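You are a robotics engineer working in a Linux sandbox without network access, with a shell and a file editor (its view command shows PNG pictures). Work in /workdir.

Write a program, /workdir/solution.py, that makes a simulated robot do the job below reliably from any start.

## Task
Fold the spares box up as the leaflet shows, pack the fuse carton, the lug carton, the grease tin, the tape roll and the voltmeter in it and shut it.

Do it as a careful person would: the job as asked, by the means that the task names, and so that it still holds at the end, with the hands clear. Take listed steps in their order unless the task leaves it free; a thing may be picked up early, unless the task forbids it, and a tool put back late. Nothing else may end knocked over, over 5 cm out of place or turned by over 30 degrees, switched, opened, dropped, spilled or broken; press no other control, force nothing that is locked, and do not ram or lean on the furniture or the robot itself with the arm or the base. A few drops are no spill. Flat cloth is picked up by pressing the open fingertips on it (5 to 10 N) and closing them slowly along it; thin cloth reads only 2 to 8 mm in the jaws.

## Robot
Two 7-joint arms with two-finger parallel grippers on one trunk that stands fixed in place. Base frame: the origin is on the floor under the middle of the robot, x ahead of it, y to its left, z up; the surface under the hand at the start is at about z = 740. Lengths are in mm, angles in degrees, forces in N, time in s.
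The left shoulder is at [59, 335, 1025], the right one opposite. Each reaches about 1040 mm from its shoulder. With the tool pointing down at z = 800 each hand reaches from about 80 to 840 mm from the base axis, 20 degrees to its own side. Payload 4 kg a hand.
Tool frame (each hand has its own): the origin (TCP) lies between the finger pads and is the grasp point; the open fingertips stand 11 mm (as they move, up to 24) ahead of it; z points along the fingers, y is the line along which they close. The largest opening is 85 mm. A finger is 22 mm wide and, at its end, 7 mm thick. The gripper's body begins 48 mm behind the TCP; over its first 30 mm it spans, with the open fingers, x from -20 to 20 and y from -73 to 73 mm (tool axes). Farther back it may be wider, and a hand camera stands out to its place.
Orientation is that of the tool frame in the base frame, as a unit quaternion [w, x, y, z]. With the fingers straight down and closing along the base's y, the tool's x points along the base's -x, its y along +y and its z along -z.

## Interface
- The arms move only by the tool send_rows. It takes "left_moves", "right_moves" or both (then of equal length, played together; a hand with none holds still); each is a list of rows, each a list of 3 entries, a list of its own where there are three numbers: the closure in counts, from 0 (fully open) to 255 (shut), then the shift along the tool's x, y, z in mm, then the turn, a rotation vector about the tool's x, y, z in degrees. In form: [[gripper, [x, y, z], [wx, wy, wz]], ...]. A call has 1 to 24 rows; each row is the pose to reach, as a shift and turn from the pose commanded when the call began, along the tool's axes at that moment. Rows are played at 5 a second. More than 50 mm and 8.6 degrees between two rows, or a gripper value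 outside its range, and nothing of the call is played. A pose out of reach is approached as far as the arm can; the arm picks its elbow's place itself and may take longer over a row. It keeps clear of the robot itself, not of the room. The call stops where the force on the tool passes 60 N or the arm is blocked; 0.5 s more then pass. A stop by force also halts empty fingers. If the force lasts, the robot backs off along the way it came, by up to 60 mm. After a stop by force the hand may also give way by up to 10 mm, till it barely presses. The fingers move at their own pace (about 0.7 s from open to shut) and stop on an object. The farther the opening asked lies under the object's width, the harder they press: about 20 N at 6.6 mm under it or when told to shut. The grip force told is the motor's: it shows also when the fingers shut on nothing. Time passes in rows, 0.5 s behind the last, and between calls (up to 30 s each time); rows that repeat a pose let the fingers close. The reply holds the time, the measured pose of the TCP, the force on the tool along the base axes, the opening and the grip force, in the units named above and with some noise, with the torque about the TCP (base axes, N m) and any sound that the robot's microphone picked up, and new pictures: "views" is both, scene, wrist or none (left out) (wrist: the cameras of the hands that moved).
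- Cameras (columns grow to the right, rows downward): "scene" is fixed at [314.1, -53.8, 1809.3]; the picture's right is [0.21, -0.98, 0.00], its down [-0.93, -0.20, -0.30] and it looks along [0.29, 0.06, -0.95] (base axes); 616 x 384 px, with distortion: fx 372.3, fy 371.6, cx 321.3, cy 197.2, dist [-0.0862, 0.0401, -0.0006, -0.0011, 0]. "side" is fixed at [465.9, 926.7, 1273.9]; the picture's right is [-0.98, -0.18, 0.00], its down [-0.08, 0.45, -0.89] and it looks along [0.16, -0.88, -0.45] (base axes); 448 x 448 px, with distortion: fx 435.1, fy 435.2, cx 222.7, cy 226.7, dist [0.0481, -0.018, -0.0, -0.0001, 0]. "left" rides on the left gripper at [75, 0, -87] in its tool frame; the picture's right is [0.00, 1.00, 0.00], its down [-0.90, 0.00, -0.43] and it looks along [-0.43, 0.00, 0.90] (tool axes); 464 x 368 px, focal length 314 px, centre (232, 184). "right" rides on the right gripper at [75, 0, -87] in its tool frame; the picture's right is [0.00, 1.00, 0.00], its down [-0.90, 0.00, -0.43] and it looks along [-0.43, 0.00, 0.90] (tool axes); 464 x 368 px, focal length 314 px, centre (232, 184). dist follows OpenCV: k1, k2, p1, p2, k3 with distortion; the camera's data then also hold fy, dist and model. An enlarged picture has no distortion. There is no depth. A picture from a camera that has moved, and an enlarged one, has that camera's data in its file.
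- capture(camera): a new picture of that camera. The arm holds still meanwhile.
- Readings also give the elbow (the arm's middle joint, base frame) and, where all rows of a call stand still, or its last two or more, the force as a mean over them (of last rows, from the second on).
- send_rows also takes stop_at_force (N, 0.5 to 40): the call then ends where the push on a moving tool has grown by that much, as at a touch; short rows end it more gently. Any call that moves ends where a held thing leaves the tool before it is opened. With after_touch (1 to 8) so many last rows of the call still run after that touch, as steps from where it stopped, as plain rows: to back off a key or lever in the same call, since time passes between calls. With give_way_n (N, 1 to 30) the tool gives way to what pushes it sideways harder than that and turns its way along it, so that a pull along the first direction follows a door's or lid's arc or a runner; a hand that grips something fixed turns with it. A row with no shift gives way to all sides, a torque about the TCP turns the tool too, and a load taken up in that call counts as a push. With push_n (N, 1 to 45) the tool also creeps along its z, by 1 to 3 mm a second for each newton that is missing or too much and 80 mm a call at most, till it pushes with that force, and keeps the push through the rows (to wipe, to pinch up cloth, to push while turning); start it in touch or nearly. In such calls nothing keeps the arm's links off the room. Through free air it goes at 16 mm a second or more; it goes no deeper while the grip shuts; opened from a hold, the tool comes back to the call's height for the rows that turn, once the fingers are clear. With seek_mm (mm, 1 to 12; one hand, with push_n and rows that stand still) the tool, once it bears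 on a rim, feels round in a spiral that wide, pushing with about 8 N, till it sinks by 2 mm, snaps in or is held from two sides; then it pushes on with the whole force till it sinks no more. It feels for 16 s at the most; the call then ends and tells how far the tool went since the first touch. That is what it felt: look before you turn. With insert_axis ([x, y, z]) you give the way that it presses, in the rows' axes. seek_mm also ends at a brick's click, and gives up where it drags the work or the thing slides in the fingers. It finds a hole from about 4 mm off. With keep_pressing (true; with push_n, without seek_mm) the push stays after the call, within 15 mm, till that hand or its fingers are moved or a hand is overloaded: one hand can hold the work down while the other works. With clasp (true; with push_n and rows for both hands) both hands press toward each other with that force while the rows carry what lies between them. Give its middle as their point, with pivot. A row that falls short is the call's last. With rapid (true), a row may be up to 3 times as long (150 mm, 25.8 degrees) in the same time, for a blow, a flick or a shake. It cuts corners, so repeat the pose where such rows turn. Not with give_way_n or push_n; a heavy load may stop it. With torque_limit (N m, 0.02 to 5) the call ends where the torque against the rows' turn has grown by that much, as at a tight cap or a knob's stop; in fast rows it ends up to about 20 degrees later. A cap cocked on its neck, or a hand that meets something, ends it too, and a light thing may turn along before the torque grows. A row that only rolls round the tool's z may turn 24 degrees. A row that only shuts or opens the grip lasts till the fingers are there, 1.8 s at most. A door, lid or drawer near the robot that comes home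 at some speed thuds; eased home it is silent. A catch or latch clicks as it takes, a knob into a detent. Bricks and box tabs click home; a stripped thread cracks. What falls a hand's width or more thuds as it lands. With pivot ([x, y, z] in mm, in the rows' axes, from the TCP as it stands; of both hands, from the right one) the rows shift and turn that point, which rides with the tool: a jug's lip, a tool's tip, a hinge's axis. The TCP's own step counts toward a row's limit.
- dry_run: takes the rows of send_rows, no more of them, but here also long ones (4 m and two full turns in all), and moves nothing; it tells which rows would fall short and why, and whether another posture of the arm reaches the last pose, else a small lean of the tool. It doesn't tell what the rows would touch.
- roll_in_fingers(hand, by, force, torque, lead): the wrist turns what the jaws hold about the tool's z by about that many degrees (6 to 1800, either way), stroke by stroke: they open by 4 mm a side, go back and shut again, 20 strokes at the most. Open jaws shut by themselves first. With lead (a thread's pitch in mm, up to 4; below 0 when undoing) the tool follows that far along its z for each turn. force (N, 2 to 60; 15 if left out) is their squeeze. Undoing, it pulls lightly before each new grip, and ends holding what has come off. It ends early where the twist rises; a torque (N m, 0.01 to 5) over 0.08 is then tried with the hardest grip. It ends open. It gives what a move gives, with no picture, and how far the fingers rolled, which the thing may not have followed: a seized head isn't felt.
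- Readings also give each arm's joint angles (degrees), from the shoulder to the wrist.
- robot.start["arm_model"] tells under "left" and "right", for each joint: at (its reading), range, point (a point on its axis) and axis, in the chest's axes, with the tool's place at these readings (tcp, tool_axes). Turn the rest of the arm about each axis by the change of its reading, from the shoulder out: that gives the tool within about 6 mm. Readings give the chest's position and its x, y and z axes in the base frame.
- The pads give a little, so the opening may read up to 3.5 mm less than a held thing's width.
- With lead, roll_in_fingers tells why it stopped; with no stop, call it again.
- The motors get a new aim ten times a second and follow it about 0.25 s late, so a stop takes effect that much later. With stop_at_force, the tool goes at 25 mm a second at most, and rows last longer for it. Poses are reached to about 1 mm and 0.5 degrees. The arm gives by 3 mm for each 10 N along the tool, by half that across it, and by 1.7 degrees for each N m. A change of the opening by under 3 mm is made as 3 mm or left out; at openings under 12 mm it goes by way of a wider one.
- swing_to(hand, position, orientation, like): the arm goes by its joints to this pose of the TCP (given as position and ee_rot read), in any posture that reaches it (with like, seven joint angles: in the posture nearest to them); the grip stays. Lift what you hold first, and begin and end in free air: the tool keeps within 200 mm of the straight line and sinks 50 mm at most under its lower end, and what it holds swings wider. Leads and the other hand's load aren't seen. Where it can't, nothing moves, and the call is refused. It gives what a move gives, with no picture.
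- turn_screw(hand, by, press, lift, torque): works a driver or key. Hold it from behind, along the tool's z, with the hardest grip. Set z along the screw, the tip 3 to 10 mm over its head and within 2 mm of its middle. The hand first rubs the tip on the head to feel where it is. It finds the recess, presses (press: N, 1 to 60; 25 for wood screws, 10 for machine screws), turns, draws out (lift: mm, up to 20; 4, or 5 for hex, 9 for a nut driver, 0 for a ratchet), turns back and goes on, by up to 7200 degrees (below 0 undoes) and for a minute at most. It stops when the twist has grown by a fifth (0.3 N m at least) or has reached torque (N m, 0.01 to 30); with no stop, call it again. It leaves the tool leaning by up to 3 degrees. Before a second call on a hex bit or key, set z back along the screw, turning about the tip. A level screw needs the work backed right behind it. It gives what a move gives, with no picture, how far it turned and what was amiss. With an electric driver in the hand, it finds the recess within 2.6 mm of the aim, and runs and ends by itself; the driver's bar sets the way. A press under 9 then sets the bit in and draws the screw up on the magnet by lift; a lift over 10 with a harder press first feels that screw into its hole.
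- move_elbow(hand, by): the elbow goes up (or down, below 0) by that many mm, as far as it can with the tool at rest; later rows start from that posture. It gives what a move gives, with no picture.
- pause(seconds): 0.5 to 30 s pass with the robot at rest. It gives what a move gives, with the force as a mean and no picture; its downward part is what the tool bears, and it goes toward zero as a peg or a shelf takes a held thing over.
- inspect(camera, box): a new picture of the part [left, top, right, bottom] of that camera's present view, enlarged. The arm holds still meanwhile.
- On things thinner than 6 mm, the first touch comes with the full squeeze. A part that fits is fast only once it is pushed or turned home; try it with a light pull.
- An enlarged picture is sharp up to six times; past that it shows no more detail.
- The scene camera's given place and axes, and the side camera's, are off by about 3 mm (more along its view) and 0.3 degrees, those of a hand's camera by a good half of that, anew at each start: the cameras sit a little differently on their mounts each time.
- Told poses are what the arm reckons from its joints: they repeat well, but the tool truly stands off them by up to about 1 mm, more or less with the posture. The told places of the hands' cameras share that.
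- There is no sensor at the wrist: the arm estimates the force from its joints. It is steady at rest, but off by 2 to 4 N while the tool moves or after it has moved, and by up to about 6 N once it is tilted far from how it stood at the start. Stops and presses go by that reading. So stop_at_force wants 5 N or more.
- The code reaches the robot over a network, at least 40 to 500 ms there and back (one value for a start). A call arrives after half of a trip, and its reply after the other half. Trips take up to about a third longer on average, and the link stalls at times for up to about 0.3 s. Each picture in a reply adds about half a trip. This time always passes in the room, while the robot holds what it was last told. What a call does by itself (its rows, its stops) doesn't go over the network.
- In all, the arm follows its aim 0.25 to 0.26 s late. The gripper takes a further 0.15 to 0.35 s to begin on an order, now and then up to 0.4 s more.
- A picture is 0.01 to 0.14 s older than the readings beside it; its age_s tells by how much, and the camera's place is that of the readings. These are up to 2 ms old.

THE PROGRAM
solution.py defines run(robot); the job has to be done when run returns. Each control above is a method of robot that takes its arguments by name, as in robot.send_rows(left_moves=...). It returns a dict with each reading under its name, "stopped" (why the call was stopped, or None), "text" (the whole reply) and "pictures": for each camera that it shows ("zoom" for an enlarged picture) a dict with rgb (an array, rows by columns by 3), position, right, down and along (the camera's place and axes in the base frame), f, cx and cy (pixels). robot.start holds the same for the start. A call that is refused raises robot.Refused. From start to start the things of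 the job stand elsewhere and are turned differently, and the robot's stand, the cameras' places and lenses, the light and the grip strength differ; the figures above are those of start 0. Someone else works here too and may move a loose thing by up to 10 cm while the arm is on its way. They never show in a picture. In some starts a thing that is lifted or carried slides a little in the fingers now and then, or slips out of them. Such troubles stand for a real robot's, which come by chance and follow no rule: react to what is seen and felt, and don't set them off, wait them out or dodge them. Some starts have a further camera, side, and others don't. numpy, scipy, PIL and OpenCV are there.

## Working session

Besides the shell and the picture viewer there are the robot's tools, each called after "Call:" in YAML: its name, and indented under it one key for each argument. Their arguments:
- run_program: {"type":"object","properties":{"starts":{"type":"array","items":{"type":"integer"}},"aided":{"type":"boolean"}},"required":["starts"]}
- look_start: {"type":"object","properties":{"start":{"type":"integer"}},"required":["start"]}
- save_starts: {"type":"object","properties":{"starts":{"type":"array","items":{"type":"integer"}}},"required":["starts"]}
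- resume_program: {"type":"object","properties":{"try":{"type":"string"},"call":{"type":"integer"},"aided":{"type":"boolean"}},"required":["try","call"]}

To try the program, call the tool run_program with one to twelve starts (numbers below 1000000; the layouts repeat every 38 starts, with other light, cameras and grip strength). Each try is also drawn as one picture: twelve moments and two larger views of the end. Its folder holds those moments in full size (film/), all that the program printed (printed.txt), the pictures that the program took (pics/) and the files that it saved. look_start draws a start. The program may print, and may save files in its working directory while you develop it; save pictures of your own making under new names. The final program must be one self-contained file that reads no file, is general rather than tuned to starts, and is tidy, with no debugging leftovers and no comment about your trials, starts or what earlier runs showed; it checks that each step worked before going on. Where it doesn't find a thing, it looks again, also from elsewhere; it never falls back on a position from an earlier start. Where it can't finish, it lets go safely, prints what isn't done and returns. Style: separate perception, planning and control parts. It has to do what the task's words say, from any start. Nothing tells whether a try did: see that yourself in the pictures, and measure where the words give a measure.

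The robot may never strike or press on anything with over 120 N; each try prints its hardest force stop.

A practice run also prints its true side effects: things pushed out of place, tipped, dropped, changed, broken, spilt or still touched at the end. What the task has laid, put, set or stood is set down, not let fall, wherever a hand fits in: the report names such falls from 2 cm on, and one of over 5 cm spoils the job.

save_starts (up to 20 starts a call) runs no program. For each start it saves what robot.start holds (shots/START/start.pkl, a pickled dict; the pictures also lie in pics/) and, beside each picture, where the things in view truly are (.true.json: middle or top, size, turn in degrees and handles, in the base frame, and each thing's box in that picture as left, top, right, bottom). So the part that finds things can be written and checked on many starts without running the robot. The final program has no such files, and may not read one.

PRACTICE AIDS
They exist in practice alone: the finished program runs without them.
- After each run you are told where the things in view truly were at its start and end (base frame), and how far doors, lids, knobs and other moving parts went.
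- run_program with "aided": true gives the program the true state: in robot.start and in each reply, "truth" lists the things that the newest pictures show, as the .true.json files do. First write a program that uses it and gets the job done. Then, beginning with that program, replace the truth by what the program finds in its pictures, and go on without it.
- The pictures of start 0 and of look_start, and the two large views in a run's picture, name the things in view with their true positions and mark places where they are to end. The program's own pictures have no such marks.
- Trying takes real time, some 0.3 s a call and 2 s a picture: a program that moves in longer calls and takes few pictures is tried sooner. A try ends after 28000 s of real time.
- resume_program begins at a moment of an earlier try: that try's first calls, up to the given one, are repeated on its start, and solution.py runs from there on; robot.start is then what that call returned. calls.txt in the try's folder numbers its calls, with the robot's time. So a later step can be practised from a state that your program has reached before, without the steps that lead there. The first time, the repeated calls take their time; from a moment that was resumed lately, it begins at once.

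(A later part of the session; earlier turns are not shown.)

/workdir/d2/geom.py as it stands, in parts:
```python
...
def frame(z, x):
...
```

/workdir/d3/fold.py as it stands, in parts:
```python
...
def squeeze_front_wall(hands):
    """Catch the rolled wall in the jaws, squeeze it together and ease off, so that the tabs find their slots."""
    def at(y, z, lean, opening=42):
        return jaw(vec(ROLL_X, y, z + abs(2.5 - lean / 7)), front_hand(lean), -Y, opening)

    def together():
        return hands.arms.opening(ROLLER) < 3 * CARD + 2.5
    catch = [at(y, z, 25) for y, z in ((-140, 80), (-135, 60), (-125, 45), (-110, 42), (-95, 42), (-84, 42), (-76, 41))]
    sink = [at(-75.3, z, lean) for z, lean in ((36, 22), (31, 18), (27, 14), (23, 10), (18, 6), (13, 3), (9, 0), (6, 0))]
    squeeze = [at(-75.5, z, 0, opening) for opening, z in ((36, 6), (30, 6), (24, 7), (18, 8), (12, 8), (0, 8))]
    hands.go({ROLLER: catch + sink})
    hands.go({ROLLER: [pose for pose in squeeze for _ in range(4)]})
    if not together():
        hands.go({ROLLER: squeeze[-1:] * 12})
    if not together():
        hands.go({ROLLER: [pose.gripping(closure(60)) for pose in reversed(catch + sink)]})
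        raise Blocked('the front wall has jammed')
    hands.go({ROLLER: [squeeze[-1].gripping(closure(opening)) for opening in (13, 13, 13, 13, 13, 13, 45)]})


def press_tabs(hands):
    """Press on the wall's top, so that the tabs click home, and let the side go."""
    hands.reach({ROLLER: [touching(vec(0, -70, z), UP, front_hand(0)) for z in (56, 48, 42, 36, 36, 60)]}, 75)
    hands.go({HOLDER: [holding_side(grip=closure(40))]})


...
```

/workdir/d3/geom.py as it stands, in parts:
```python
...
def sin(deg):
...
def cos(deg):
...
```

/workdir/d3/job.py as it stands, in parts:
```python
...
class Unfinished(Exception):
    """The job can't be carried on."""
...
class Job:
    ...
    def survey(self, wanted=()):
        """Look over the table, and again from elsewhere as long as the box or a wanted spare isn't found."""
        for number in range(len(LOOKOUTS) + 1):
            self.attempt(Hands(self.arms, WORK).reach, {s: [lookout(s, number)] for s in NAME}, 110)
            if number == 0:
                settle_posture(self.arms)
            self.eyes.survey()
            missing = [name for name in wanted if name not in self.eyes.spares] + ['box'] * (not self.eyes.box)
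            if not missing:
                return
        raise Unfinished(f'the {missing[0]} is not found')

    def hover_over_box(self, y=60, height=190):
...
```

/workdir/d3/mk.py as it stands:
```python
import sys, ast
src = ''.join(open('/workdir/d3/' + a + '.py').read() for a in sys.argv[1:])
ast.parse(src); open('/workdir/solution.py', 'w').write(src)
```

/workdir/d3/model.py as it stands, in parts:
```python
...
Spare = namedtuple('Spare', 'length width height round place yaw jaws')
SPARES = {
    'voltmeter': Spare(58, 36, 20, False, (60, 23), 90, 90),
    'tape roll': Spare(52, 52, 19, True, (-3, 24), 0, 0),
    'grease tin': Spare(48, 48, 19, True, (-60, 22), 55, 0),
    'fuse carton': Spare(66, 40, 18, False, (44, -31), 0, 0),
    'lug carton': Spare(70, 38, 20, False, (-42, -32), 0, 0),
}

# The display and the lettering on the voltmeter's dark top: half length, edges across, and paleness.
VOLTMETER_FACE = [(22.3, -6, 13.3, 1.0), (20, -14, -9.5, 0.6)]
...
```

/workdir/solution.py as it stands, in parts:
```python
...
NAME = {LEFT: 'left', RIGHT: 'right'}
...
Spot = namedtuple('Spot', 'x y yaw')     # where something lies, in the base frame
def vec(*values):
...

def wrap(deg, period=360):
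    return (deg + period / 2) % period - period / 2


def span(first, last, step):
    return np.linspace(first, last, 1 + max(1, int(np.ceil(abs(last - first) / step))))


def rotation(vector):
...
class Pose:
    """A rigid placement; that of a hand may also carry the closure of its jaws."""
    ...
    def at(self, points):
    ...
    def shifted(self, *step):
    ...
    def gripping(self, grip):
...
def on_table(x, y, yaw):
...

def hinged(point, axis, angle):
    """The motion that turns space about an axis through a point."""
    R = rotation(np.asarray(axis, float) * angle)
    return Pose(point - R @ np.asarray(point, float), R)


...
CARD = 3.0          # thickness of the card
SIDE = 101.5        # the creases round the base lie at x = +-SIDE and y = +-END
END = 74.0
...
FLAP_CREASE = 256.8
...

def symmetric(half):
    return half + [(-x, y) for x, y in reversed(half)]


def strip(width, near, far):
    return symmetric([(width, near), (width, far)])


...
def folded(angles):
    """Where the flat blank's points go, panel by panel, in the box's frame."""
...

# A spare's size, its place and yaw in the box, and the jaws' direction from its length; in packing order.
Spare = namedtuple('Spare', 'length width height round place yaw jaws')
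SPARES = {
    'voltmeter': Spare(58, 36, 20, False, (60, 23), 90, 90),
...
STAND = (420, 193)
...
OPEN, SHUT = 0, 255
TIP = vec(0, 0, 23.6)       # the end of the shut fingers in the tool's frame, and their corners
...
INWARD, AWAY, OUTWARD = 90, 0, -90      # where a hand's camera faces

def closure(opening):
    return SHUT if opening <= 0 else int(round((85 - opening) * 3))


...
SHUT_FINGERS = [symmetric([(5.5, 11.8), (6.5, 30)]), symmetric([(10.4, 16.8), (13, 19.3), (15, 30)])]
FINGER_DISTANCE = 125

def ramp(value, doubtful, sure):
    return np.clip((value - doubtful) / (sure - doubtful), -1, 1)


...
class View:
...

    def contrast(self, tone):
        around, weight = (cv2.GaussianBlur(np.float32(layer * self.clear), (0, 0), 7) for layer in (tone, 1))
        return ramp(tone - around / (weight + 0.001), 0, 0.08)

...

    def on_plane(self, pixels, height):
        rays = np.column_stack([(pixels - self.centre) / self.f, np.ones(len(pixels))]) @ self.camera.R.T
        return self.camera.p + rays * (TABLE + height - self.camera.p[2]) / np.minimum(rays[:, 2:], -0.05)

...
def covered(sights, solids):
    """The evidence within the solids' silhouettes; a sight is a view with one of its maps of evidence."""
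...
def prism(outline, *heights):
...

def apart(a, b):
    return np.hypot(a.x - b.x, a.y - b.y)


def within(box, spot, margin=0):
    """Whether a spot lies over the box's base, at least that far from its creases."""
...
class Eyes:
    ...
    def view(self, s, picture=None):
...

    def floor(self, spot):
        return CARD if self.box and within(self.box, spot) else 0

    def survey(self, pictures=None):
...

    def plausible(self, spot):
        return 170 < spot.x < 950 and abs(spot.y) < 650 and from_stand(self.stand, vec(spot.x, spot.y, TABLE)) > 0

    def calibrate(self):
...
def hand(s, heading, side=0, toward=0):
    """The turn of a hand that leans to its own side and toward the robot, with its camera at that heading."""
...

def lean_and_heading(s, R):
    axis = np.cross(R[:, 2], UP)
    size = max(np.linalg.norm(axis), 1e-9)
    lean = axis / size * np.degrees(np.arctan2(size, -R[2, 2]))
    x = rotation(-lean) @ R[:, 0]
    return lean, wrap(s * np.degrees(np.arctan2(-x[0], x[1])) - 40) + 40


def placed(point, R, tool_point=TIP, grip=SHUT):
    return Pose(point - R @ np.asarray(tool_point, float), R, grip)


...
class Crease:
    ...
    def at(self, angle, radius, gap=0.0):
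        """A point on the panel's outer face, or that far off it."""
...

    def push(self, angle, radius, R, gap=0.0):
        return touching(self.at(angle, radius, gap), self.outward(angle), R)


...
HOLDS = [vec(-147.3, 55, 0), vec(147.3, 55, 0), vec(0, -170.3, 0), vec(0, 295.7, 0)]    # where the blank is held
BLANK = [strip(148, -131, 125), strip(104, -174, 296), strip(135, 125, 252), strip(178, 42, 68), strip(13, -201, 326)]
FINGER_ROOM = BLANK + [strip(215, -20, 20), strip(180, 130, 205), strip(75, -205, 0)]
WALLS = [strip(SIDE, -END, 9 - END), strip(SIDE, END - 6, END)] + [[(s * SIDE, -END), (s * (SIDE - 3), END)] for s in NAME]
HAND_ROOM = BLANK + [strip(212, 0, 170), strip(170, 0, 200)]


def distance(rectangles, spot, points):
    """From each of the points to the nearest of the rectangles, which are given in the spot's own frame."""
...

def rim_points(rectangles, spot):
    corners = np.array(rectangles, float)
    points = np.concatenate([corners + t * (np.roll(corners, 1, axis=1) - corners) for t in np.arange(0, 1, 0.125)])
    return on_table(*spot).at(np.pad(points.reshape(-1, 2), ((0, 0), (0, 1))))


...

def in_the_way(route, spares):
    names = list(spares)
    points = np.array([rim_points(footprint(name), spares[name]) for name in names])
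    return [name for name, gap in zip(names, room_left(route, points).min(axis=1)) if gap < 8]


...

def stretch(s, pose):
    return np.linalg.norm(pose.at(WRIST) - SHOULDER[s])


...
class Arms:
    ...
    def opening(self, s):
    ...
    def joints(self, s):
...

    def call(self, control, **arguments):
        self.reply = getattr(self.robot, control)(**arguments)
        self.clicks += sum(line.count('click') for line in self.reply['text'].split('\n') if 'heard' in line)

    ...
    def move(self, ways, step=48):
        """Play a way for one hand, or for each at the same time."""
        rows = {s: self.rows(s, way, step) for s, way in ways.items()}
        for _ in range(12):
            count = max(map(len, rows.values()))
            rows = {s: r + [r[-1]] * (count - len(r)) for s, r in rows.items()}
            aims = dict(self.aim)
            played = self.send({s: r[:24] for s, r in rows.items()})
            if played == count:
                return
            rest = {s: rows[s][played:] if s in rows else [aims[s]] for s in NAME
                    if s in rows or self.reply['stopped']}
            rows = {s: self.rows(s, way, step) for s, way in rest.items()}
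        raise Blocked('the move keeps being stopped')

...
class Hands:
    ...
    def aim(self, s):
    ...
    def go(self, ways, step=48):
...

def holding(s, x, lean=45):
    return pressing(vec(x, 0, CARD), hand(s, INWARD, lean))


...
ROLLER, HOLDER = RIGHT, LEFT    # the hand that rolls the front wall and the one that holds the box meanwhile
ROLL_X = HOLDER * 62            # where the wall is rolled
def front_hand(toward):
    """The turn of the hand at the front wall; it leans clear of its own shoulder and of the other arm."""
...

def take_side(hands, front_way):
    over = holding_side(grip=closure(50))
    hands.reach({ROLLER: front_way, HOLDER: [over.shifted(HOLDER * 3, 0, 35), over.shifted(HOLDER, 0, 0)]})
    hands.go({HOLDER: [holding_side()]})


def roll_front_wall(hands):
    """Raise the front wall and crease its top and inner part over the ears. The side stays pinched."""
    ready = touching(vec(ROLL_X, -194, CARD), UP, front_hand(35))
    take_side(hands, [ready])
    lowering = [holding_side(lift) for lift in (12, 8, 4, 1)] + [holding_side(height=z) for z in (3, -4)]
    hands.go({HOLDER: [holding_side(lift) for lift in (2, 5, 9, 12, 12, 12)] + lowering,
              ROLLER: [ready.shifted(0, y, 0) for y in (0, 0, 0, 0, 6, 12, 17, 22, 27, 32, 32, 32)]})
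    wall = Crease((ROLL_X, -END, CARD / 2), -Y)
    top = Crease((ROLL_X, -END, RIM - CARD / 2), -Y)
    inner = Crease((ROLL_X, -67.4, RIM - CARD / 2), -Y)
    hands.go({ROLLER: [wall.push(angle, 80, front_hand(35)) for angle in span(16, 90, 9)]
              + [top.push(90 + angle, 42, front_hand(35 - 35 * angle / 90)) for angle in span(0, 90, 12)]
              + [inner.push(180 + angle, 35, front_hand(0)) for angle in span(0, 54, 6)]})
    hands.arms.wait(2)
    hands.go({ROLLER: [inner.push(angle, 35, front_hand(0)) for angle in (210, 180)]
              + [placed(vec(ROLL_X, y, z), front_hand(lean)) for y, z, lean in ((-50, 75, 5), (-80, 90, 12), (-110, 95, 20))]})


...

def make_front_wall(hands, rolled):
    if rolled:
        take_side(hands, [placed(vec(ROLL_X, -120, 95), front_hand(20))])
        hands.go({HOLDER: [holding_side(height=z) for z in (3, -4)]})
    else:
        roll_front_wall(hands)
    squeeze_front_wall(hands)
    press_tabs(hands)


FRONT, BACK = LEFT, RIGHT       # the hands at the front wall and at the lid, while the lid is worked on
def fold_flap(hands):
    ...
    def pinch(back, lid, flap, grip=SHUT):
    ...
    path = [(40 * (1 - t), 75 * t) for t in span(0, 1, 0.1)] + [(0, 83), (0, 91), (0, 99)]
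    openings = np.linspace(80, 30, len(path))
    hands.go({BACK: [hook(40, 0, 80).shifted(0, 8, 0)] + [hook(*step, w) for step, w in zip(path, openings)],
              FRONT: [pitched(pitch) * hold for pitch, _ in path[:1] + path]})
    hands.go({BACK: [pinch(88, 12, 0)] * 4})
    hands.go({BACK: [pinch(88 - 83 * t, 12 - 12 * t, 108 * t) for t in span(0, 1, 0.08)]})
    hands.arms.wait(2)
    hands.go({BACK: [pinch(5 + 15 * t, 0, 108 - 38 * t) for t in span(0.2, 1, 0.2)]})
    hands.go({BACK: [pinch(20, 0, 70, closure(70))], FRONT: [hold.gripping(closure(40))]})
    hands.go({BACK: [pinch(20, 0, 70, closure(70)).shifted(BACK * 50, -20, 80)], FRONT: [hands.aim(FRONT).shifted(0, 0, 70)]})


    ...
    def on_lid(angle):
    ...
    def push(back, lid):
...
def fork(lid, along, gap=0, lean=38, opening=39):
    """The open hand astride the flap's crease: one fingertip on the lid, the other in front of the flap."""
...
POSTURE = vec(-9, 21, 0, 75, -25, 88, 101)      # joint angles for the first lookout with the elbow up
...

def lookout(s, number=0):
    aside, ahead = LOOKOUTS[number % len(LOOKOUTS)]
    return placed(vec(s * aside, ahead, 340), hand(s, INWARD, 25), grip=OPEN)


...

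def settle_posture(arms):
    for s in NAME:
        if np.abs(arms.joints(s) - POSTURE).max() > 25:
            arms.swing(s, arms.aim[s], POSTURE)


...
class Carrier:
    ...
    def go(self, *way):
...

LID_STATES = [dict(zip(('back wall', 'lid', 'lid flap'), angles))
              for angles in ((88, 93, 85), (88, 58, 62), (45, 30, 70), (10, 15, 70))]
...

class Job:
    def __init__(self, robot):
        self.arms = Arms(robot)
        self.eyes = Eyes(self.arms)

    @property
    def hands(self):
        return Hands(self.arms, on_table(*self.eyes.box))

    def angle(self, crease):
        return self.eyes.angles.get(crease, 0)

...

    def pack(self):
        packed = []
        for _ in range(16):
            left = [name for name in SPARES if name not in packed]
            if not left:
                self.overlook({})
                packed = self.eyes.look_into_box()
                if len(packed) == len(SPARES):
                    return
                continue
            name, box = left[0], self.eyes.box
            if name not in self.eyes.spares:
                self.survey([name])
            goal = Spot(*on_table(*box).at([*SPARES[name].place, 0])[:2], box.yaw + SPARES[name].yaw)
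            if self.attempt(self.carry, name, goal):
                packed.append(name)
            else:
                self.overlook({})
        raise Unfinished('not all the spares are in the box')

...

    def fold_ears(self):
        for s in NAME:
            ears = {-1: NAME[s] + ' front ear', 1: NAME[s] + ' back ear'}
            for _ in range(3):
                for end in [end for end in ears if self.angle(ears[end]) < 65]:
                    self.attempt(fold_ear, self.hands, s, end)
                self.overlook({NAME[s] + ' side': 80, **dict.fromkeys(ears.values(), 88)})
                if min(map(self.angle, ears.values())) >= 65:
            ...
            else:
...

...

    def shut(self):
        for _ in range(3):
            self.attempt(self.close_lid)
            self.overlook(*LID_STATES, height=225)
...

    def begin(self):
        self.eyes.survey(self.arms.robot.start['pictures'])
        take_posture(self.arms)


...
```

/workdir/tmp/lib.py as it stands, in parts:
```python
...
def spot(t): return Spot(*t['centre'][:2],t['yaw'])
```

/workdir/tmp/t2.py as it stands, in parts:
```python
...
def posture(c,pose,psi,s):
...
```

Call:
resume_program:
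  try: "052_start70"
  call: 96
  aided: true

```text
start 70: the program ran to its end; ended at 223 s after 16 calls; force stops 0; side effects: spares left side is still touched; picture: runs/053_start70/film.png
truly, at the start (base frame, mm): spares box middle [559.0, -46.0, 741.0], turned -109.0 degrees; fuse carton middle [508.0, 339.0, 749.0], turned -125.0 degrees; spares box inside top [560.0, -47.0, 743.0], turned -109.0 degrees; lug carton middle [459.0, 218.0, 750.0], turned -70.0 degrees; grease tin middle [633.0, 197.0, 749.0], turned 18.0 degrees; tape roll middle [513.0, -265.0, 749.0], turned 109.0 degrees; voltmeter middle [410.0, -241.0, 750.0], turned 41.0 degrees; spares box left front ear middle [506.0, 104.0, 741.0], turned to -0.0 degrees (shut 90.0, open 0.0); spares box right front ear middle [424.0, -131.0, 741.0], turned to -0.0 degrees (shut 90.0, open 0.0); spares box left side middle [599.0, 71.0, 741.0], turned to 0.0 degrees (shut 90.0, open 0.0); spares box right side middle [518.0, -163.0, 741.0], turned to 0.0 degrees (shut 90.0, open 0.0); spares box wall top middle [443.0, -6.0, 741.0], turned to -0.0 degrees (shut 90.0, open 0.0); spares box inner wall middle [419.0, 3.0, 741.0], turned to 0.0 degrees (shut 90.0, open 0.0); spares box front wall middle [467.0, -14.0, 741.0], turned to -0.0 degrees (shut 90.0, open 0.0); spares box right back ear middle [609.0, -195.0, 741.0], turned to 0.0 degrees (shut 90.0, open 0.0); spares box left back ear middle [690.0, 39.0, 741.0], turned to 0.0 degrees (shut 90.0, open 0.0)
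truly, at the end (base frame, mm): spares box middle [497.0, -52.0, 741.0], turned -90.0 degrees; fuse carton middle [508.0, 339.0, 749.0], turned -125.0 degrees; spares box inside top [499.0, -52.0, 743.0], turned -90.0 degrees; lug carton middle [459.0, 218.0, 750.0], turned -70.0 degrees; grease tin middle [633.0, 197.0, 749.0], turned 18.0 degrees; tape roll middle [509.0, -320.0, 749.0], turned 108.0 degrees; voltmeter middle [410.0, -241.0, 750.0], turned 41.0 degrees; spares box wall top middle [426.0, -52.0, 787.0], turned to 90.5 degrees (shut 90.0, open 0.0); spares box left side middle [498.0, 49.0, 764.0], turned to 89.6 degrees (shut 90.0, open 0.0); spares box left back ear middle [571.0, 23.0, 764.0], turned to 85.9 degrees (shut 90.0, open 0.0); spares box front wall middle [423.0, -52.0, 764.0], turned to 89.3 degrees (shut 90.0, open 0.0); spares box inner wall middle [430.0, -52.0, 764.0], turned to 88.6 degrees (shut 90.0, open 0.0); spares box left front ear middle [427.0, 21.0, 764.0], turned to 89.6 degrees (shut 90.0, open 0.0); spares box right front ear middle [426.0, -125.0, 764.0], turned to 89.6 degrees (shut 90.0, open 0.0); spares box back wall middle [594.0, -53.0, 741.0], turned to 0.2 degrees (shut 90.0, open 0.0); spares box right side middle [497.0, -154.0, 764.0], turned to 89.3 degrees (shut 90.0, open 0.0)
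truly, parts that move: spares box left front ear turns from 90 (shut) to 0 (open) degrees: -0 at the start, -28.1 to 152.1 on the way, 89.6 at the end; spares box right front ear turns from 90 (shut) to 0 (open) degrees: -0 at the start, -30.5 to 151.2 on the way, 89.6 at the end; spares box left side turns from 90 (shut) to 0 (open) degrees: 0 at the start, -0.1 to 146.8 on the way, 89.6 at the end; spares box right side turns from 90 (shut) to 0 (open) degrees: 0 at the start, -0.1 to 147.4 on the way, 89.3 at the end; spares box wall top turns from 90 (shut) to 0 (open) degrees: -0 at the start, -0 to 90.5 on the way, 90.5 at the end; spares box inner wall turns from 90 (shut) to 0 (open) degrees: 0 at the start, 0 to 109.5 on the way, 88.6 at the end; spares box front wall turns from 90 (shut) to 0 (open) degrees: -0 at the start, -0 to 90.8 on the way, 89.3 at the end; spares box right back ear turns from 90 (shut) to 0 (open) degrees: 0 at the start, -30.4 to 152 on the way, 86.9 at the end
start fw=89.3 wt=70.7 iw=103.3 13.7 12.7 [2.  2.3 4.3] 0
w2 fw=90.0 wt=70.6 iw=109.5 9.2 21.0 [-3.2  0.2  0.3] 0
w2 fw=89.9 wt=70.7 iw=109.5 9.2 20.5 [-3.1  0.4 -0.2] 0
w13 fw=89.7 wt=71.7 iw=106.9 13.2 0.2 [-0.4  0.7 -0.2] 0
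w45 fw=89.7 wt=72.4 iw=106.3 45.1 0.1 [-0.7  0.6 -0.1] 0
z45 fw=89.6 wt=81.2 iw=97.8 0.0 11.0 [-0.9 -1.1 11.8] 2
z42 fw=90.6 wt=81.2 iw=97.8 0.0 11.0 [-1.2 -2.4 18.5] 2
z39 fw=90.6 wt=81.2 iw=97.7 0.0 11.3 [-2.1 -3.1 22.8] 2
z36 fw=90.6 wt=83.3 iw=95.7 0.0 11.2 [-3.5 -4.4 29.1] 2
z33 fw=90.6 wt=86.4 iw=92.6 0.0 11.4 [-4.8 -5.4 35.3] 2
z30 fw=90.7 wt=88.5 iw=90.5 0.0 11.1 [-6.3 -5.2 41.7] 2
z27 fw=90.7 wt=90.3 iw=88.8 0.0 11.1 [-7.6 -6.5 48.2] 2
z60 fw=89.3 wt=90.5 iw=88.6 0.0 16.9 [ 0.2  0.5 -0.6] 2
```

```bash
cd /workdir; python - <<'E'
s=open('d3/fold.py').read()
s=s.replace("((36, 6), (30, 6), (24, 7), (18, 8), (12, 8), (0, 8))]","((36, 6), (30, 6), (24, 7), (18, 8), (12, 8), (2, 8))]")
s=s.replace("for z in (56, 48, 42, 36, 36, 60)]}, 75)","for z in (56, 48, 42, 36, 31, 31, 31, 60)]}, 75)")
open('d3/fold.py','w').write(s)
E
find . -name "*zoom*.png" | head -20
```

```text
./runs/022_start4/pics/122_zoom.png
./runs/022_start4/pics/109_zoom.png
./runs/022_start4/pics/117_zoom.png
./runs/022_start4/pics/112_zoom.png
./runs/005_start4/pics/026_zoom.png
./runs/016_start4/pics/015_zoom.png
./runs/024_start4/pics/151_zoom.png
./runs/024_start4/pics/166_zoom.png
./runs/024_start4/pics/154_zoom.png
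./runs/024_start4/pics/161_zoom.png
./runs/024_start4/pics/159_zoom.png
./runs/024_start4/pics/157_zoom.png
./runs/024_start4/pics/146_zoom.png
./runs/024_start4/pics/149_zoom.png
./runs/018_start4/pics/062_zoom.png
./runs/018_start4/pics/058_zoom.png
./runs/010_start4/pics/028_zoom.png
./runs/020_start4/pics/075_zoom.png
./runs/020_start4/pics/080_zoom.png
./runs/020_start4/pics/065_zoom.png
```

```bash
cd /workdir; ls runs/003_start0/pics; ls start0/pics; ls -d runs/* | head -3
```

```text
000_left.json
000_left.png
000_right.json
000_right.png
000_scene.json
000_scene.png
000_side.json
000_side.png
001_zoom.json
001_zoom.png
002_zoom.json
002_zoom.png
003_zoom.json
003_zoom.png
004_zoom.json
004_zoom.png
005_zoom.json
005_zoom.png
006_zoom.json
006_zoom.png
007_zoom.json
007_zoom.png
008_zoom.json
008_zoom.png
000_left.json
000_left.png
000_right.json
000_right.png
000_scene.json
000_scene.png
000_side.json
000_side.png
runs/003_start0
runs/004_start4
runs/005_start4
```

```bash
cd /workdir; python - <<'E'
from PIL import Image
ims=[Image.open(f'runs/003_start0/pics/00{i}_zoom.png').convert('RGB') for i in range(1,9)]
print([i.size for i in ims])
W=Image.new('RGB',(1600,800))
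for k,i in enumerate(ims):
    i.thumbnail((400,400)); W.paste(i,(400*(k%4),400*(k//4)))
W.save('tmp/leaf.png')
E
```

```text
[(616, 385), (616, 385), (616, 385), (616, 385), (616, 385), (616, 385), (448, 448), (464, 368)]
```

View /workdir/tmp/leaf.png

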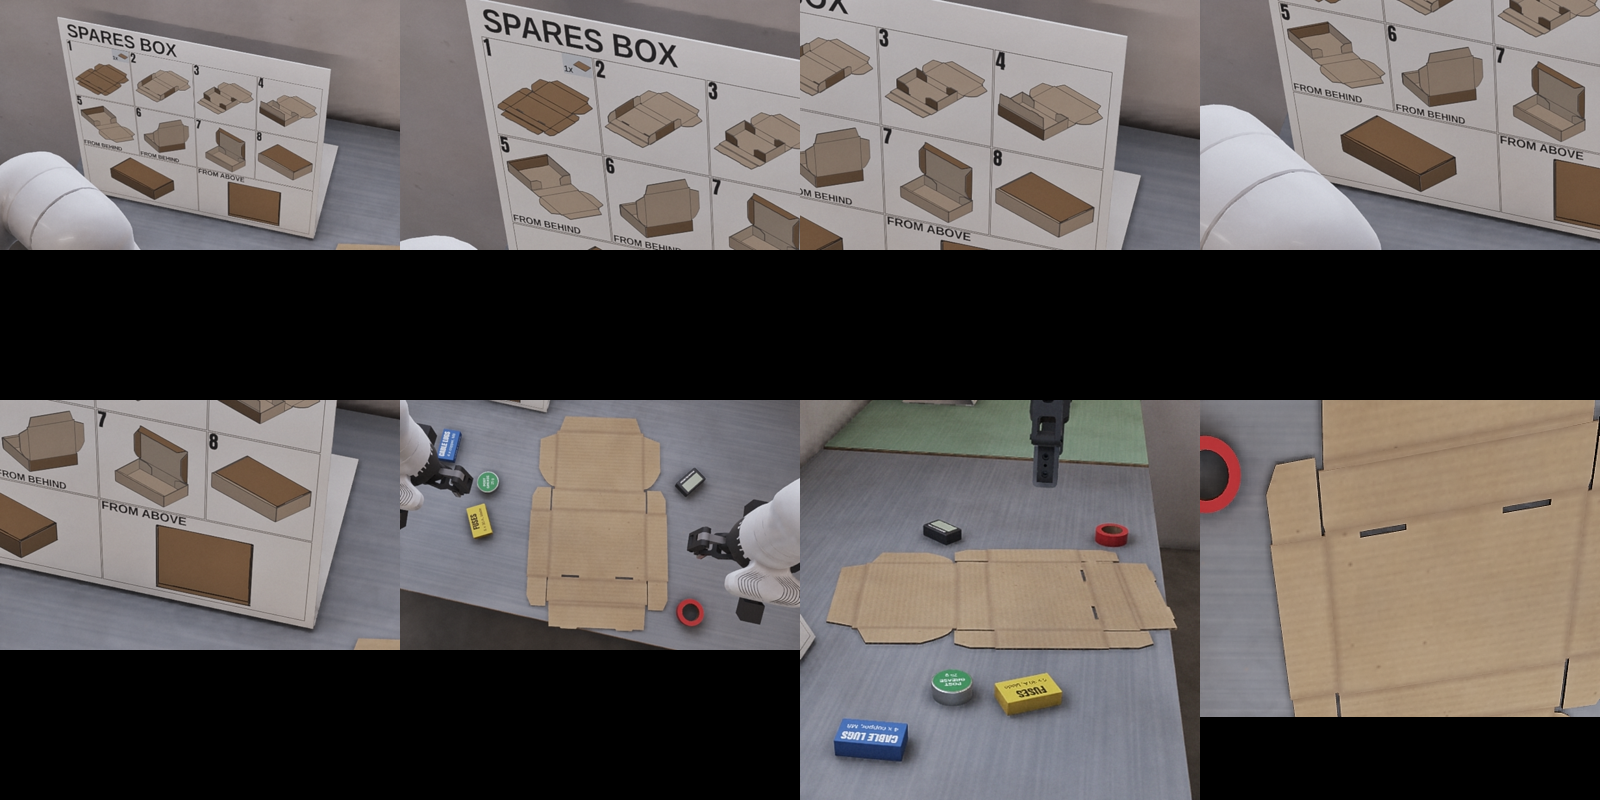

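```bash
cd /workdir; cat > tmp/pack2.py <<'E'
import numpy as np, cv2
from scipy.optimize import minimize
rng=np.random.default_rng(0)
names=['fuse','lug','tin','tape','volt']; S=[(66,40,0),(70,38,0),(48,48,1),(52,52,1),(58,36,0)]
def R(a): a=np.radians(a); return np.array([[np.cos(a),-np.sin(a)],[np.sin(a),np.cos(a)]])
def rect(x0,x1,y0,y1,n=7):
    t=np.linspace(0,1,n)[:,None]; c=np.array([(x0,y0),(x1,y0),(x1,y1),(x0,y1)],float)
    return np.concatenate([c[i]+t*(c[(i+1)%4]-c[i]) for i in range(4)])
def sd(k,p,a,pts):
    L,W,r=S[k]; q=(pts-p)@R(a)
    if r: return np.linalg.norm(q,axis=1)-L/2
    d=np.abs(q)-(L/2,W/2); return np.linalg.norm(np.maximum(d,0),axis=1)+np.minimum(d.max(1),0)
def outline(k,p,a):
    L,W,r=S[k]; t=np.radians(np.arange(0,360,7.5))
    return p+(np.c_[np.cos(t),np.sin(t)]*L/2 if r else rect(-L/2,L/2,-W/2,W/2,13)@R(a).T)
def walls(pts):
    ear=np.hypot(np.maximum(47-np.abs(pts[:,0]),0),np.maximum(69-pts[:,1],0))-np.maximum(pts[:,1]-69,0)*(np.abs(pts[:,0])>47)
    return min((100-np.abs(pts[:,0])).min(),(pts[:,1]+65).min(),ear.min(),(84-pts[:,1]).min())
def gaps(L):
    out={}
    for k,(x,y,a,j) in enumerate(L):
        p=np.array([x,y]); w=(S[k][1] if j else S[k][0])/2+3.5; o=outline(k,p,a)
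        f=lambda t:p+np.r_[rect(w,w+t,-11,11),rect(-w-t,-w,-11,11)]@R(a+j).T
        out[names[k]+' in']=4+min((88-np.abs(o[:,0])).min(),(o[:,1]+54).min(),(57-o[:,1]).min())
        out[names[k]+' wall']=walls(f(14))
        for m in range(k):
            out[f'{names[k]} f {names[m]}']=sd(m,np.array(L[m][:2]),L[m][2],f(13)).min()+1
            out[f'{names[k]} b {names[m]}']=sd(m,np.array(L[m][:2]),L[m][2],o).min()-1
    return out
def show(L): print([tuple(np.round(l,1).tolist()) for l in L]); print({k:round(float(v),1) for k,v in sorted(gaps(L).items(),key=lambda t:t[1])[:14]})
def lay(v,vj,va): return [(v[0],v[1],0,0),(v[2],v[3],0,0),(v[4],v[5],v[10]*3,0),(v[6],v[7],v[11]*3,0),(v[8],v[9],va,vj)]
if __name__=='__main__':
  for ta,pa,vj,va,tx,px,vx in [(45,135,90,90,-58,-3,60),(135,135,90,90,-58,-3,60),(0,45,90,90,-3,-58,60),(45,135,0,90,-58,-3,60),(45,135,90,90,-58,58,0),(45,135,0,90,-58,58,0)]:
    v0=np.array([44,-34,-42,-35,tx,28,px,30,vx,25,ta/3,pa/3],float)
    c=lambda v:np.log(np.exp(-np.array(list(gaps(lay(v,vj,va)).values()))/0.7).sum())
    r=minimize(c,v0,method='BFGS',options=dict(maxiter=40,eps=1e-2)); show(lay(r.x,vj,va))
E
python tmp/pack2.py
```

```text
[(45.0, -32.4, 0.0, 0.0), (-43.0, -33.4, 0.0, 0.0), (-60.3, 28.4, 50.3, 0.0), (-4.5, 29.8, 135.7, 0.0), (59.7, 24.6, 90.0, 90.0)]
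{'lug wall': 4.5, 'lug f fuse': 4.5, 'fuse wall': 4.5, 'tin wall': 4.7, 'volt f tape': 4.8, 'volt wall': 4.8, 'tape b tin': 4.8, 'tape in': 5.2, 'lug in': 5.6, 'fuse in': 5.6, 'tape f fuse': 5.6, 'tin f lug': 5.6, 'tape f tin': 6.0, 'volt b fuse': 7.0}
[(45.0, -32.2, 0.0, 0.0), (-43.0, -34.1, 0.0, 0.0), (-59.8, 26.3, 131.7, 0.0), (-4.3, 29.7, 137.1, 0.0), (59.8, 24.6, 90.0, 90.0)]
{'tin wall': 4.3, 'lug wall': 4.5, 'lug f fuse': 4.5, 'fuse wall': 4.5, 'volt f tape': 4.7, 'volt wall': 4.7, 'tape b tin': 4.7, 'tin f lug': 4.9, 'lug in': 4.9, 'tape in': 5.3, 'fuse in': 5.8, 'tape f fuse': 5.9, 'tape f tin': 6.3, 'volt b fuse': 6.8}
[(45.0, -31.5, 0.0, 0.0), (-43.0, -33.6, 0.0, 0.0), (-3.0, 27.6, 0.0, 0.0), (-58.9, 29.6, 50.5, 0.0), (59.5, 25.1, 90.0, 90.0)]
{'lug wall': 4.5, 'lug f fuse': 4.5, 'fuse wall': 4.5, 'tape wall': 4.9, 'tape b tin': 5.0, 'volt f tin': 5.0, 'volt wall': 5.0, 'tape in': 5.4, 'lug in': 5.4, 'tape f lug': 5.4, 'fuse in': 6.5, 'volt b fuse': 6.6, 'volt in': 6.9, 'tin in': 9.4}
[(44.0, -39.3, 0.0, 0.0), (-42.0, -35.0, 0.0, 0.0), (-58.0, 28.0, 45.0, 0.0), (-3.0, 30.0, 135.0, 0.0), (60.0, 23.8, 90.0, 0.0)]
{'fuse in': -1.3, 'volt f fuse': -1.3, 'volt wall': -1.3, 'lug f fuse': 2.5, 'lug in': 4.0, 'tape b tin': 4.1, 'tin wall': 4.9, 'tape in': 5.0, 'lug wall': 5.5, 'fuse wall': 5.5, 'tape f tin': 6.3, 'volt in': 8.2, 'tin f lug': 8.8, 'tin in': 9.0}
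[(45.0, -33.6, 0.0, 0.0), (-43.1, -34.4, 0.0, 0.0), (-62.3, 27.5, 51.0, 0.0), (61.2, 29.3, 128.8, 0.0), (-1.6, 24.7, 90.0, 90.0)]
{'tape wall': 3.0, 'tin wall': 3.1, 'volt f tin': 3.2, 'volt f tape': 3.3, 'tape f fuse': 4.1, 'lug wall': 4.4, 'fuse in': 4.4, 'fuse wall': 4.5, 'lug in': 4.6, 'lug f fuse': 4.7, 'tape in': 4.8, 'tin f lug': 5.6, 'tin in': 5.7, 'volt in': 7.3}
[(47.2, -32.1, 0.0, 0.0), (-45.3, -31.6, 0.0, 0.0), (-55.7, 30.1, 46.2, 0.0), (53.1, 28.8, 141.1, 0.0), (2.0, 24.8, 90.0, 0.0)]
{'lug wall': 2.2, 'volt f lug': 2.2, 'volt f fuse': 2.3, 'fuse wall': 2.3, 'fuse in': 5.9, 'tape wall': 6.1, 'volt b tape': 6.2, 'tape in': 6.2, 'tape f fuse': 6.7, 'tin f lug': 6.9, 'tin in': 6.9, 'volt b fuse': 6.9, 'volt in': 7.2, 'lug in': 7.4}
```

```bash
cd /workdir; python - <<'E'
s=open('d3/model.py').read()
a=s.index("SPARES = {"); b=s.index("# The display")
s=s[:a]+'''SPARES = {
    'fuse carton': Spare(66, 40, 18, False, (45, -33), 0, 0),
    'lug carton': Spare(70, 38, 20, False, (-43, -33.5), 0, 0),
    'grease tin': Spare(48, 48, 19, True, (-60, 28), 50, 0),
    'tape roll': Spare(52, 52, 19, True, (-4.5, 30), 136, 0),
    'voltmeter': Spare(58, 36, 20, False, (60, 25), 90, 90),
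}

'''+s[b:]
open('d3/model.py','w').write(s)
s=open('d3/job.py').read()
s=s.replace('''        """Look over the table, and again from elsewhere as long as the box or a wanted spare isn't found."""''','''        """Look over the table, and again from elsewhere as long as something isn't found."""''')
s=s.replace('''            if not missing:
                return
        raise Unfinished(f'the {missing[0]} is not found')
''','''            if not missing and self.eyes.stand:
                return
        if missing:
            raise Unfinished(f'the {missing[0]} is not found')
''')
open('d3/job.py','w').write(s)
E
awk 'length>120{print FILENAME":"FNR": "$0}' d3/{geom,model,see,poses,plan,ctrl,fold,job}.py
```

```text
d3/see.py:160:         return covered([(view, evidence)], [view.camera.at(prism(outline - shift, FINGER_DISTANCE)) for outline in SHUT_FINGERS])
d3/see.py:267:                 spots += [Spot(*on_table(*spot).at([0, -3 * side, 0])[:2], spot.yaw + 90 - 90 * side) for side in (-1, 1)]
d3/plan.py:12: WALLS = [strip(SIDE, -END, 9 - END), strip(SIDE, END - 6, END)] + [[(s * SIDE, -END), (s * (SIDE - 3), END)] for s in NAME]
d3/plan.py:22:         nearest = np.minimum(nearest, np.linalg.norm(np.maximum(beyond, 0), axis=-1) + np.minimum(beyond.max(axis=-1), 0))
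d3/plan.py:40:     return distance([[(0, 0), (STAND[0], -STAND[1])]], stand, points) if stand else np.full(np.shape(points)[:-1], np.inf)
d3/fold.py:128:               + [placed(vec(ROLL_X, y, z), front_hand(lean)) for y, z, lean in ((-50, 75, 5), (-80, 90, 12), (-110, 95, 20))]})
d3/fold.py:139:     sink = [at(-75.3, z, lean) for z, lean in ((36, 22), (31, 18), (27, 14), (23, 10), (18, 6), (13, 3), (9, 0), (6, 0))]
d3/fold.py:183:         point = folded({'back wall': back, 'lid': lid, 'lid flap': flap})['lid flap'].at([x, FLAP_CREASE + 15, CARD / 2])
d3/fold.py:198:     hands.go({BACK: [pinch(20, 0, 70, closure(70)).shifted(BACK * 50, -20, 80)], FRONT: [hands.aim(FRONT).shifted(0, 0, 70)]})
d3/fold.py:218:     hands.go({s: back_off, -s: [hands.aim(-s)] * (len(back_off) - 1) + [on_lid(angle) for angle in (-2, 1, 5, 10, 16, 25)]})
d3/fold.py:259:     hands.go({FRONT: [fork(66, along) for along in span(-18, -42, 5)] + [fork(lid, -42) for lid in (69, 72, 75, 78, 80)]})
d3/fold.py:260:     turn_out = [(33, 39), (28, 39), (24, 39), (20, 43), (15, 50), (10, 62), (10, 75)]       # clear of the rim, then open
d3/fold.py:261:     hands.go({FRONT: [fork(80, -42, 0, *step) for step in turn_out] + [fork(lid, -42, 0, 90 - lid, 75) for lid in (83, 86, 89, 91, 93)]})
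d3/job.py:22:         roll = min((INWARD - heading + k for k in (-360, 0, 360)), key=lambda roll: abs(arms.joints(s)[6] + roll - POSTURE[6]))
d3/job.py:23:         ways[s] = [Pose(here.p, rotation(lean) @ hand(s, heading + part), OPEN) for part in span(0, roll, 92)] + [lookout(s)]
```

```bash
cd /workdir; cp -r d3 d3_before_tidy; python - <<'E'
def edit(name, *pairs):
    p=f'd3/{name}.py'; s=open(p).read()
    for a,b in pairs:
        assert s.count(a)==1,(name,a,s.count(a))
        s=s.replace(a,b)
    open(p,'w').write(s)
edit('geom',
('''def wrap(deg, period=360):
''','''def wrap(deg, period=360):
    """The equivalent angle nearest to zero."""
'''),
('''def span(first, last, step):
''','''def span(first, last, step):
    """Evenly spaced values from first to last, at most a step apart."""
'''),
('''def hinged(point, axis, angle):''','''def apart(a, b):
    return np.hypot(a.x - b.x, a.y - b.y)


def hinged(point, axis, angle):'''))
edit('model',
('''def symmetric(half):
''','''def symmetric(half):
    """An outline from its right half."""
'''),
('''def strip(width, near, far):
''','''def strip(width, near, far):
    """The rectangle from x = -width to width and from y = near to far."""
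'''),
('''def closure(opening):
''','''def closure(opening):
    """The gripper's order, in counts, for an opening."""
'''),
('''# A spare's size, its place and yaw in the box, and the jaws' direction from its length; in packing order.
''','''# A spare's size, its place and yaw in the box, and the jaws' direction from its length; in packing order.
# The places leave room for the fingers beside the walls and beside the spares that are packed earlier.
'''))
edit('see',
('''def ramp(value, doubtful, sure):
''','''def ramp(value, doubtful, sure):
    """Evidence that is 0 at the doubtful value and 1 from the sure one on, and falls to -1 the other way."""
'''),
('''        return covered([(view, evidence)], [view.camera.at(prism(outline - shift, FINGER_DISTANCE)) for outline in SHUT_FINGERS])
''','''        fingers = [view.camera.at(prism(outline - shift, FINGER_DISTANCE)) for outline in SHUT_FINGERS]
        return covered([(view, evidence)], fingers)
'''),
('''                spots += [Spot(*on_table(*spot).at([0, -3 * side, 0])[:2], spot.yaw + 90 - 90 * side) for side in (-1, 1)]
''','''                spots += [Spot(*on_table(*spot).at([0, -3 * side, 0])[:2], spot.yaw + 90 - 90 * side)
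                          for side in (-1, 1)]
'''),
('''def apart(a, b):
    return np.hypot(a.x - b.x, a.y - b.y)


''',''),
('''    def contrast(self, tone):
''','''    def contrast(self, tone):
        """Evidence that a pixel's tone lies above that of its surroundings."""
'''),
('''    def on_plane(self, pixels, height):
''','''    def on_plane(self, pixels, height):
        """The points that the pixels show on a level plane at that height over the table."""
'''),
('''    def floor(self, spot):
''','''    def floor(self, spot):
        """The height at which a spare stands at that spot."""
'''),
('''    def plausible(self, spot):
''','''    def plausible(self, spot):
        """Whether a spare could lie at that spot: on the table, and not in the leaflet's drawings."""
'''))
edit('poses',
('''def lean_and_heading(s, R):
''','''def lean_and_heading(s, R):
    """A hand's turn, split into its lean, as a rotation vector, and its camera's heading."""
'''),
('''def placed(point, R, tool_point=TIP, grip=SHUT):
''','''def placed(point, R, tool_point=TIP, grip=SHUT):
    """The hand with that turn and with a point of its own frame at a point."""
'''),
('''    def push(self, angle, radius, R, gap=0.0):
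''','''    def push(self, angle, radius, R, gap=0.0):
        """The shut hand against the panel's outer face."""
'''))
edit('plan',
('''WALLS = [strip(SIDE, -END, 9 - END), strip(SIDE, END - 6, END)] + [[(s * SIDE, -END), (s * (SIDE - 3), END)] for s in NAME]
HAND_ROOM = BLANK + [strip(212, 0, 170), strip(170, 0, 200)]
''','''HAND_ROOM = BLANK + [strip(212, 0, 170), strip(170, 0, 200)]
WALLS = [strip(SIDE, -END, 9 - END), strip(SIDE, END - 6, END),
         *([(s * SIDE, -END), (s * (SIDE - CARD), END)] for s in NAME)]
'''),
('''BLANK = [strip(148''','''
# Rectangles in the box's frame: the blank with the fingers that slide it, the room that the folds need
# for the fingers and for the hands, and the walls of the folded box.
BLANK = [strip(148'''),
('''        nearest = np.minimum(nearest, np.linalg.norm(np.maximum(beyond, 0), axis=-1) + np.minimum(beyond.max(axis=-1), 0))
''','''        gap = np.linalg.norm(np.maximum(beyond, 0), axis=-1) + np.minimum(beyond.max(axis=-1), 0)
        nearest = np.minimum(nearest, gap)
'''),
('''    return distance([[(0, 0), (STAND[0], -STAND[1])]], stand, points) if stand else np.full(np.shape(points)[:-1], np.inf)
''','''    if not stand:
        return np.full(np.shape(points)[:-1], np.inf)
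    return distance([[(0, 0), (STAND[0], -STAND[1])]], stand, points)
'''),
('''def rim_points(rectangles, spot):
''','''def rim_points(rectangles, spot):
    """Points along the edges of rectangles that lie at a spot."""
'''),
('''def in_the_way(route, spares):
''','''def in_the_way(route, spares):
    """The spares that have to be set aside before the blank can take a route."""
'''),
('''def stretch(s, pose):
''','''def stretch(s, pose):
    """How far a hand's pose takes the wrist from its shoulder."""
'''))
edit('ctrl',
('''    def call(self, control, **arguments):
''','''    def call(self, control, **arguments):
        """Use one of the robot's controls, keep its readings and count the clicks that it heard."""
'''),
('''        """Play a way for one hand, or for each at the same time."""
''','''        """Play a way for one hand, or for each at the same time; card that slips in the jaws doesn't end it."""
'''))
edit('fold',
('''def holding(s, x, lean=45):
''','''def holding(s, x, lean=45):
    """The way of a hand that holds the blank down on its middle line."""
'''),
('''def take_side(hands, front_way):
''','''def take_side(hands, front_way):
    """Pinch a side of the box, while the other hand makes its way to the front."""
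'''),
('''    hands.go({ROLLER: [inner.push(angle, 35, front_hand(0)) for angle in (210, 180)]
              + [placed(vec(ROLL_X, y, z), front_hand(lean)) for y, z, lean in ((-50, 75, 5), (-80, 90, 12), (-110, 95, 20))]})
''','''    clear = [placed(vec(ROLL_X, y, z), front_hand(lean)) for y, z, lean in ((-50, 75, 5), (-80, 90, 12), (-110, 95, 20))]
    hands.go({ROLLER: [inner.push(angle, 35, front_hand(0)) for angle in (210, 180)] + clear})
'''.replace("clear = ","off = ").replace("+ clear","+ off")),
('''    sink = [at(-75.3, z, lean) for z, lean in ((36, 22), (31, 18), (27, 14), (23, 10), (18, 6), (13, 3), (9, 0), (6, 0))]
''','''    sink = [at(-75.3, *step) for step in ((36, 22), (31, 18), (27, 14), (23, 10), (18, 6), (13, 3), (9, 0), (6, 0))]
'''),
('''def make_front_wall(hands, rolled):
''','''def make_front_wall(hands, rolled):
    """One try at the front wall; one that is already rolled is only squeezed and pressed."""
'''),
('''        point = folded({'back wall': back, 'lid': lid, 'lid flap': flap})['lid flap'].at([x, FLAP_CREASE + 15, CARD / 2])
''','''        frame = folded({'back wall': back, 'lid': lid, 'lid flap': flap})['lid flap']
        point = frame.at([x, FLAP_CREASE + 15, CARD / 2])
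'''),
('''    hands.go({BACK: [pinch(20, 0, 70, closure(70))], FRONT: [hold.gripping(closure(40))]})
    hands.go({BACK: [pinch(20, 0, 70, closure(70)).shifted(BACK * 50, -20, 80)], FRONT: [hands.aim(FRONT).shifted(0, 0, 70)]})
''','''    released = pinch(20, 0, 70, closure(70))
    hands.go({BACK: [released], FRONT: [hold.gripping(closure(40))]})
    hands.go({BACK: [released.shifted(BACK * 50, -20, 80)], FRONT: [hands.aim(FRONT).shifted(0, 0, 70)]})
'''),
('''    hands.go({s: back_off, -s: [hands.aim(-s)] * (len(back_off) - 1) + [on_lid(angle) for angle in (-2, 1, 5, 10, 16, 25)]})
''','''    let_up = [on_lid(angle) for angle in (-2, 1, 5, 10, 16, 25)]
    hands.go({s: back_off, -s: [hands.aim(-s)] * (len(back_off) - 1) + let_up})
'''),
('''    hands.go({FRONT: [fork(66, along) for along in span(-18, -42, 5)] + [fork(lid, -42) for lid in (69, 72, 75, 78, 80)]})
    turn_out = [(33, 39), (28, 39), (24, 39), (20, 43), (15, 50), (10, 62), (10, 75)]       # clear of the rim, then open
    hands.go({FRONT: [fork(80, -42, 0, *step) for step in turn_out] + [fork(lid, -42, 0, 90 - lid, 75) for lid in (83, 86, 89, 91, 93)]})
''','''    hands.go({FRONT: [fork(66, along) for along in span(-18, -42, 5)]
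              + [fork(lid, -42) for lid in (69, 72, 75, 78, 80)]})
    turn_out = [(33, 39), (28, 39), (24, 39), (20, 43), (15, 50), (10, 62), (10, 75)]   # clear of the rim, then open
    hands.go({FRONT: [fork(80, -42, 0, lean, opening) for lean, opening in turn_out]
              + [fork(lid, -42, 0, 90 - lid, 75) for lid in (83, 86, 89, 91, 93)]})
'''))
edit('job',
('''        roll = min((INWARD - heading + k for k in (-360, 0, 360)), key=lambda roll: abs(arms.joints(s)[6] + roll - POSTURE[6]))
        ways[s] = [Pose(here.p, rotation(lean) @ hand(s, heading + part), OPEN) for part in span(0, roll, 92)] + [lookout(s)]
''','''        rolls = INWARD - heading + vec(-360, 0, 360)
        roll = rolls[np.abs(arms.joints(s)[6] + rolls - POSTURE[6]).argmin()]
        ways[s] = [Pose(here.p, rotation(lean) @ hand(s, heading + part), OPEN) for part in span(0, roll, 92)]
        ways[s].append(lookout(s))
'''),
('''def lookout(s, number=0):
''','''def lookout(s, number=0):
    """A pose from which a hand's camera sees much of the table."""
'''),
('''def settle_posture(arms):
''','''def settle_posture(arms):
    """At the first lookout, swing an arm whose joints have strayed back into the usual posture."""
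'''),
('''    def pack(self):
''','''    def pack(self):
        """Put the spares in the box one by one, till a look into it shows them all."""
'''),
('''    def fold_ears(self):
''','''    def fold_ears(self):
        """Fold in both ears of each side."""
'''),
('''    def shut(self):
''','''    def shut(self):
        """Shut the lid, till it is seen to lie on the box with its flap turned in."""
'''),
('''    def begin(self):
''','''    def begin(self):
        """Take a first look with the pictures at hand, and bring the arms into their working posture."""
'''),
('''class Job:
''','''class Job:
    """The steps of the job; each looks at what it has done, and tries again if that isn't enough."""

'''),
('''LID_STATES = [dict''','''# What the lid may look like: shut, come over, fallen half way back, and open.
LID_STATES = [dict'''))
E
awk 'length>120{print FILENAME":"FNR": "$0}' d3/{geom,model,see,poses,plan,ctrl,fold,job}.py; python d3/mk.py geom model see poses plan ctrl fold job; python -m pyflakes solution.py 2>&1 | head; wc -l solution.py; grep -n "^# ====" solution.py; python d3/mk.py geom model see poses plan ctrl fold job dbg dbg2; python tmp/t4.py | tail -3
```

```text
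python3.13: No module named pyflakes
1545 solution.py
17:# ======================================================================== geometry
92:# ======================================================================== models
197:# ======================================================================== perception
547:# ======================================================================== planning: hand poses
631:# ======================================================================== planning: the table
786:# ======================================================================== control
900:# ======================================================================== control: the folds
1172:# ======================================================================== control: looking, sliding and carrying
1315:# ======================================================================== the job
Stopped: the blank could not be brought into place. Not done: make room, fold the sides, fold the ears, lock the front wall, fold the flap and the wings, pack the spares, shut the lid
```

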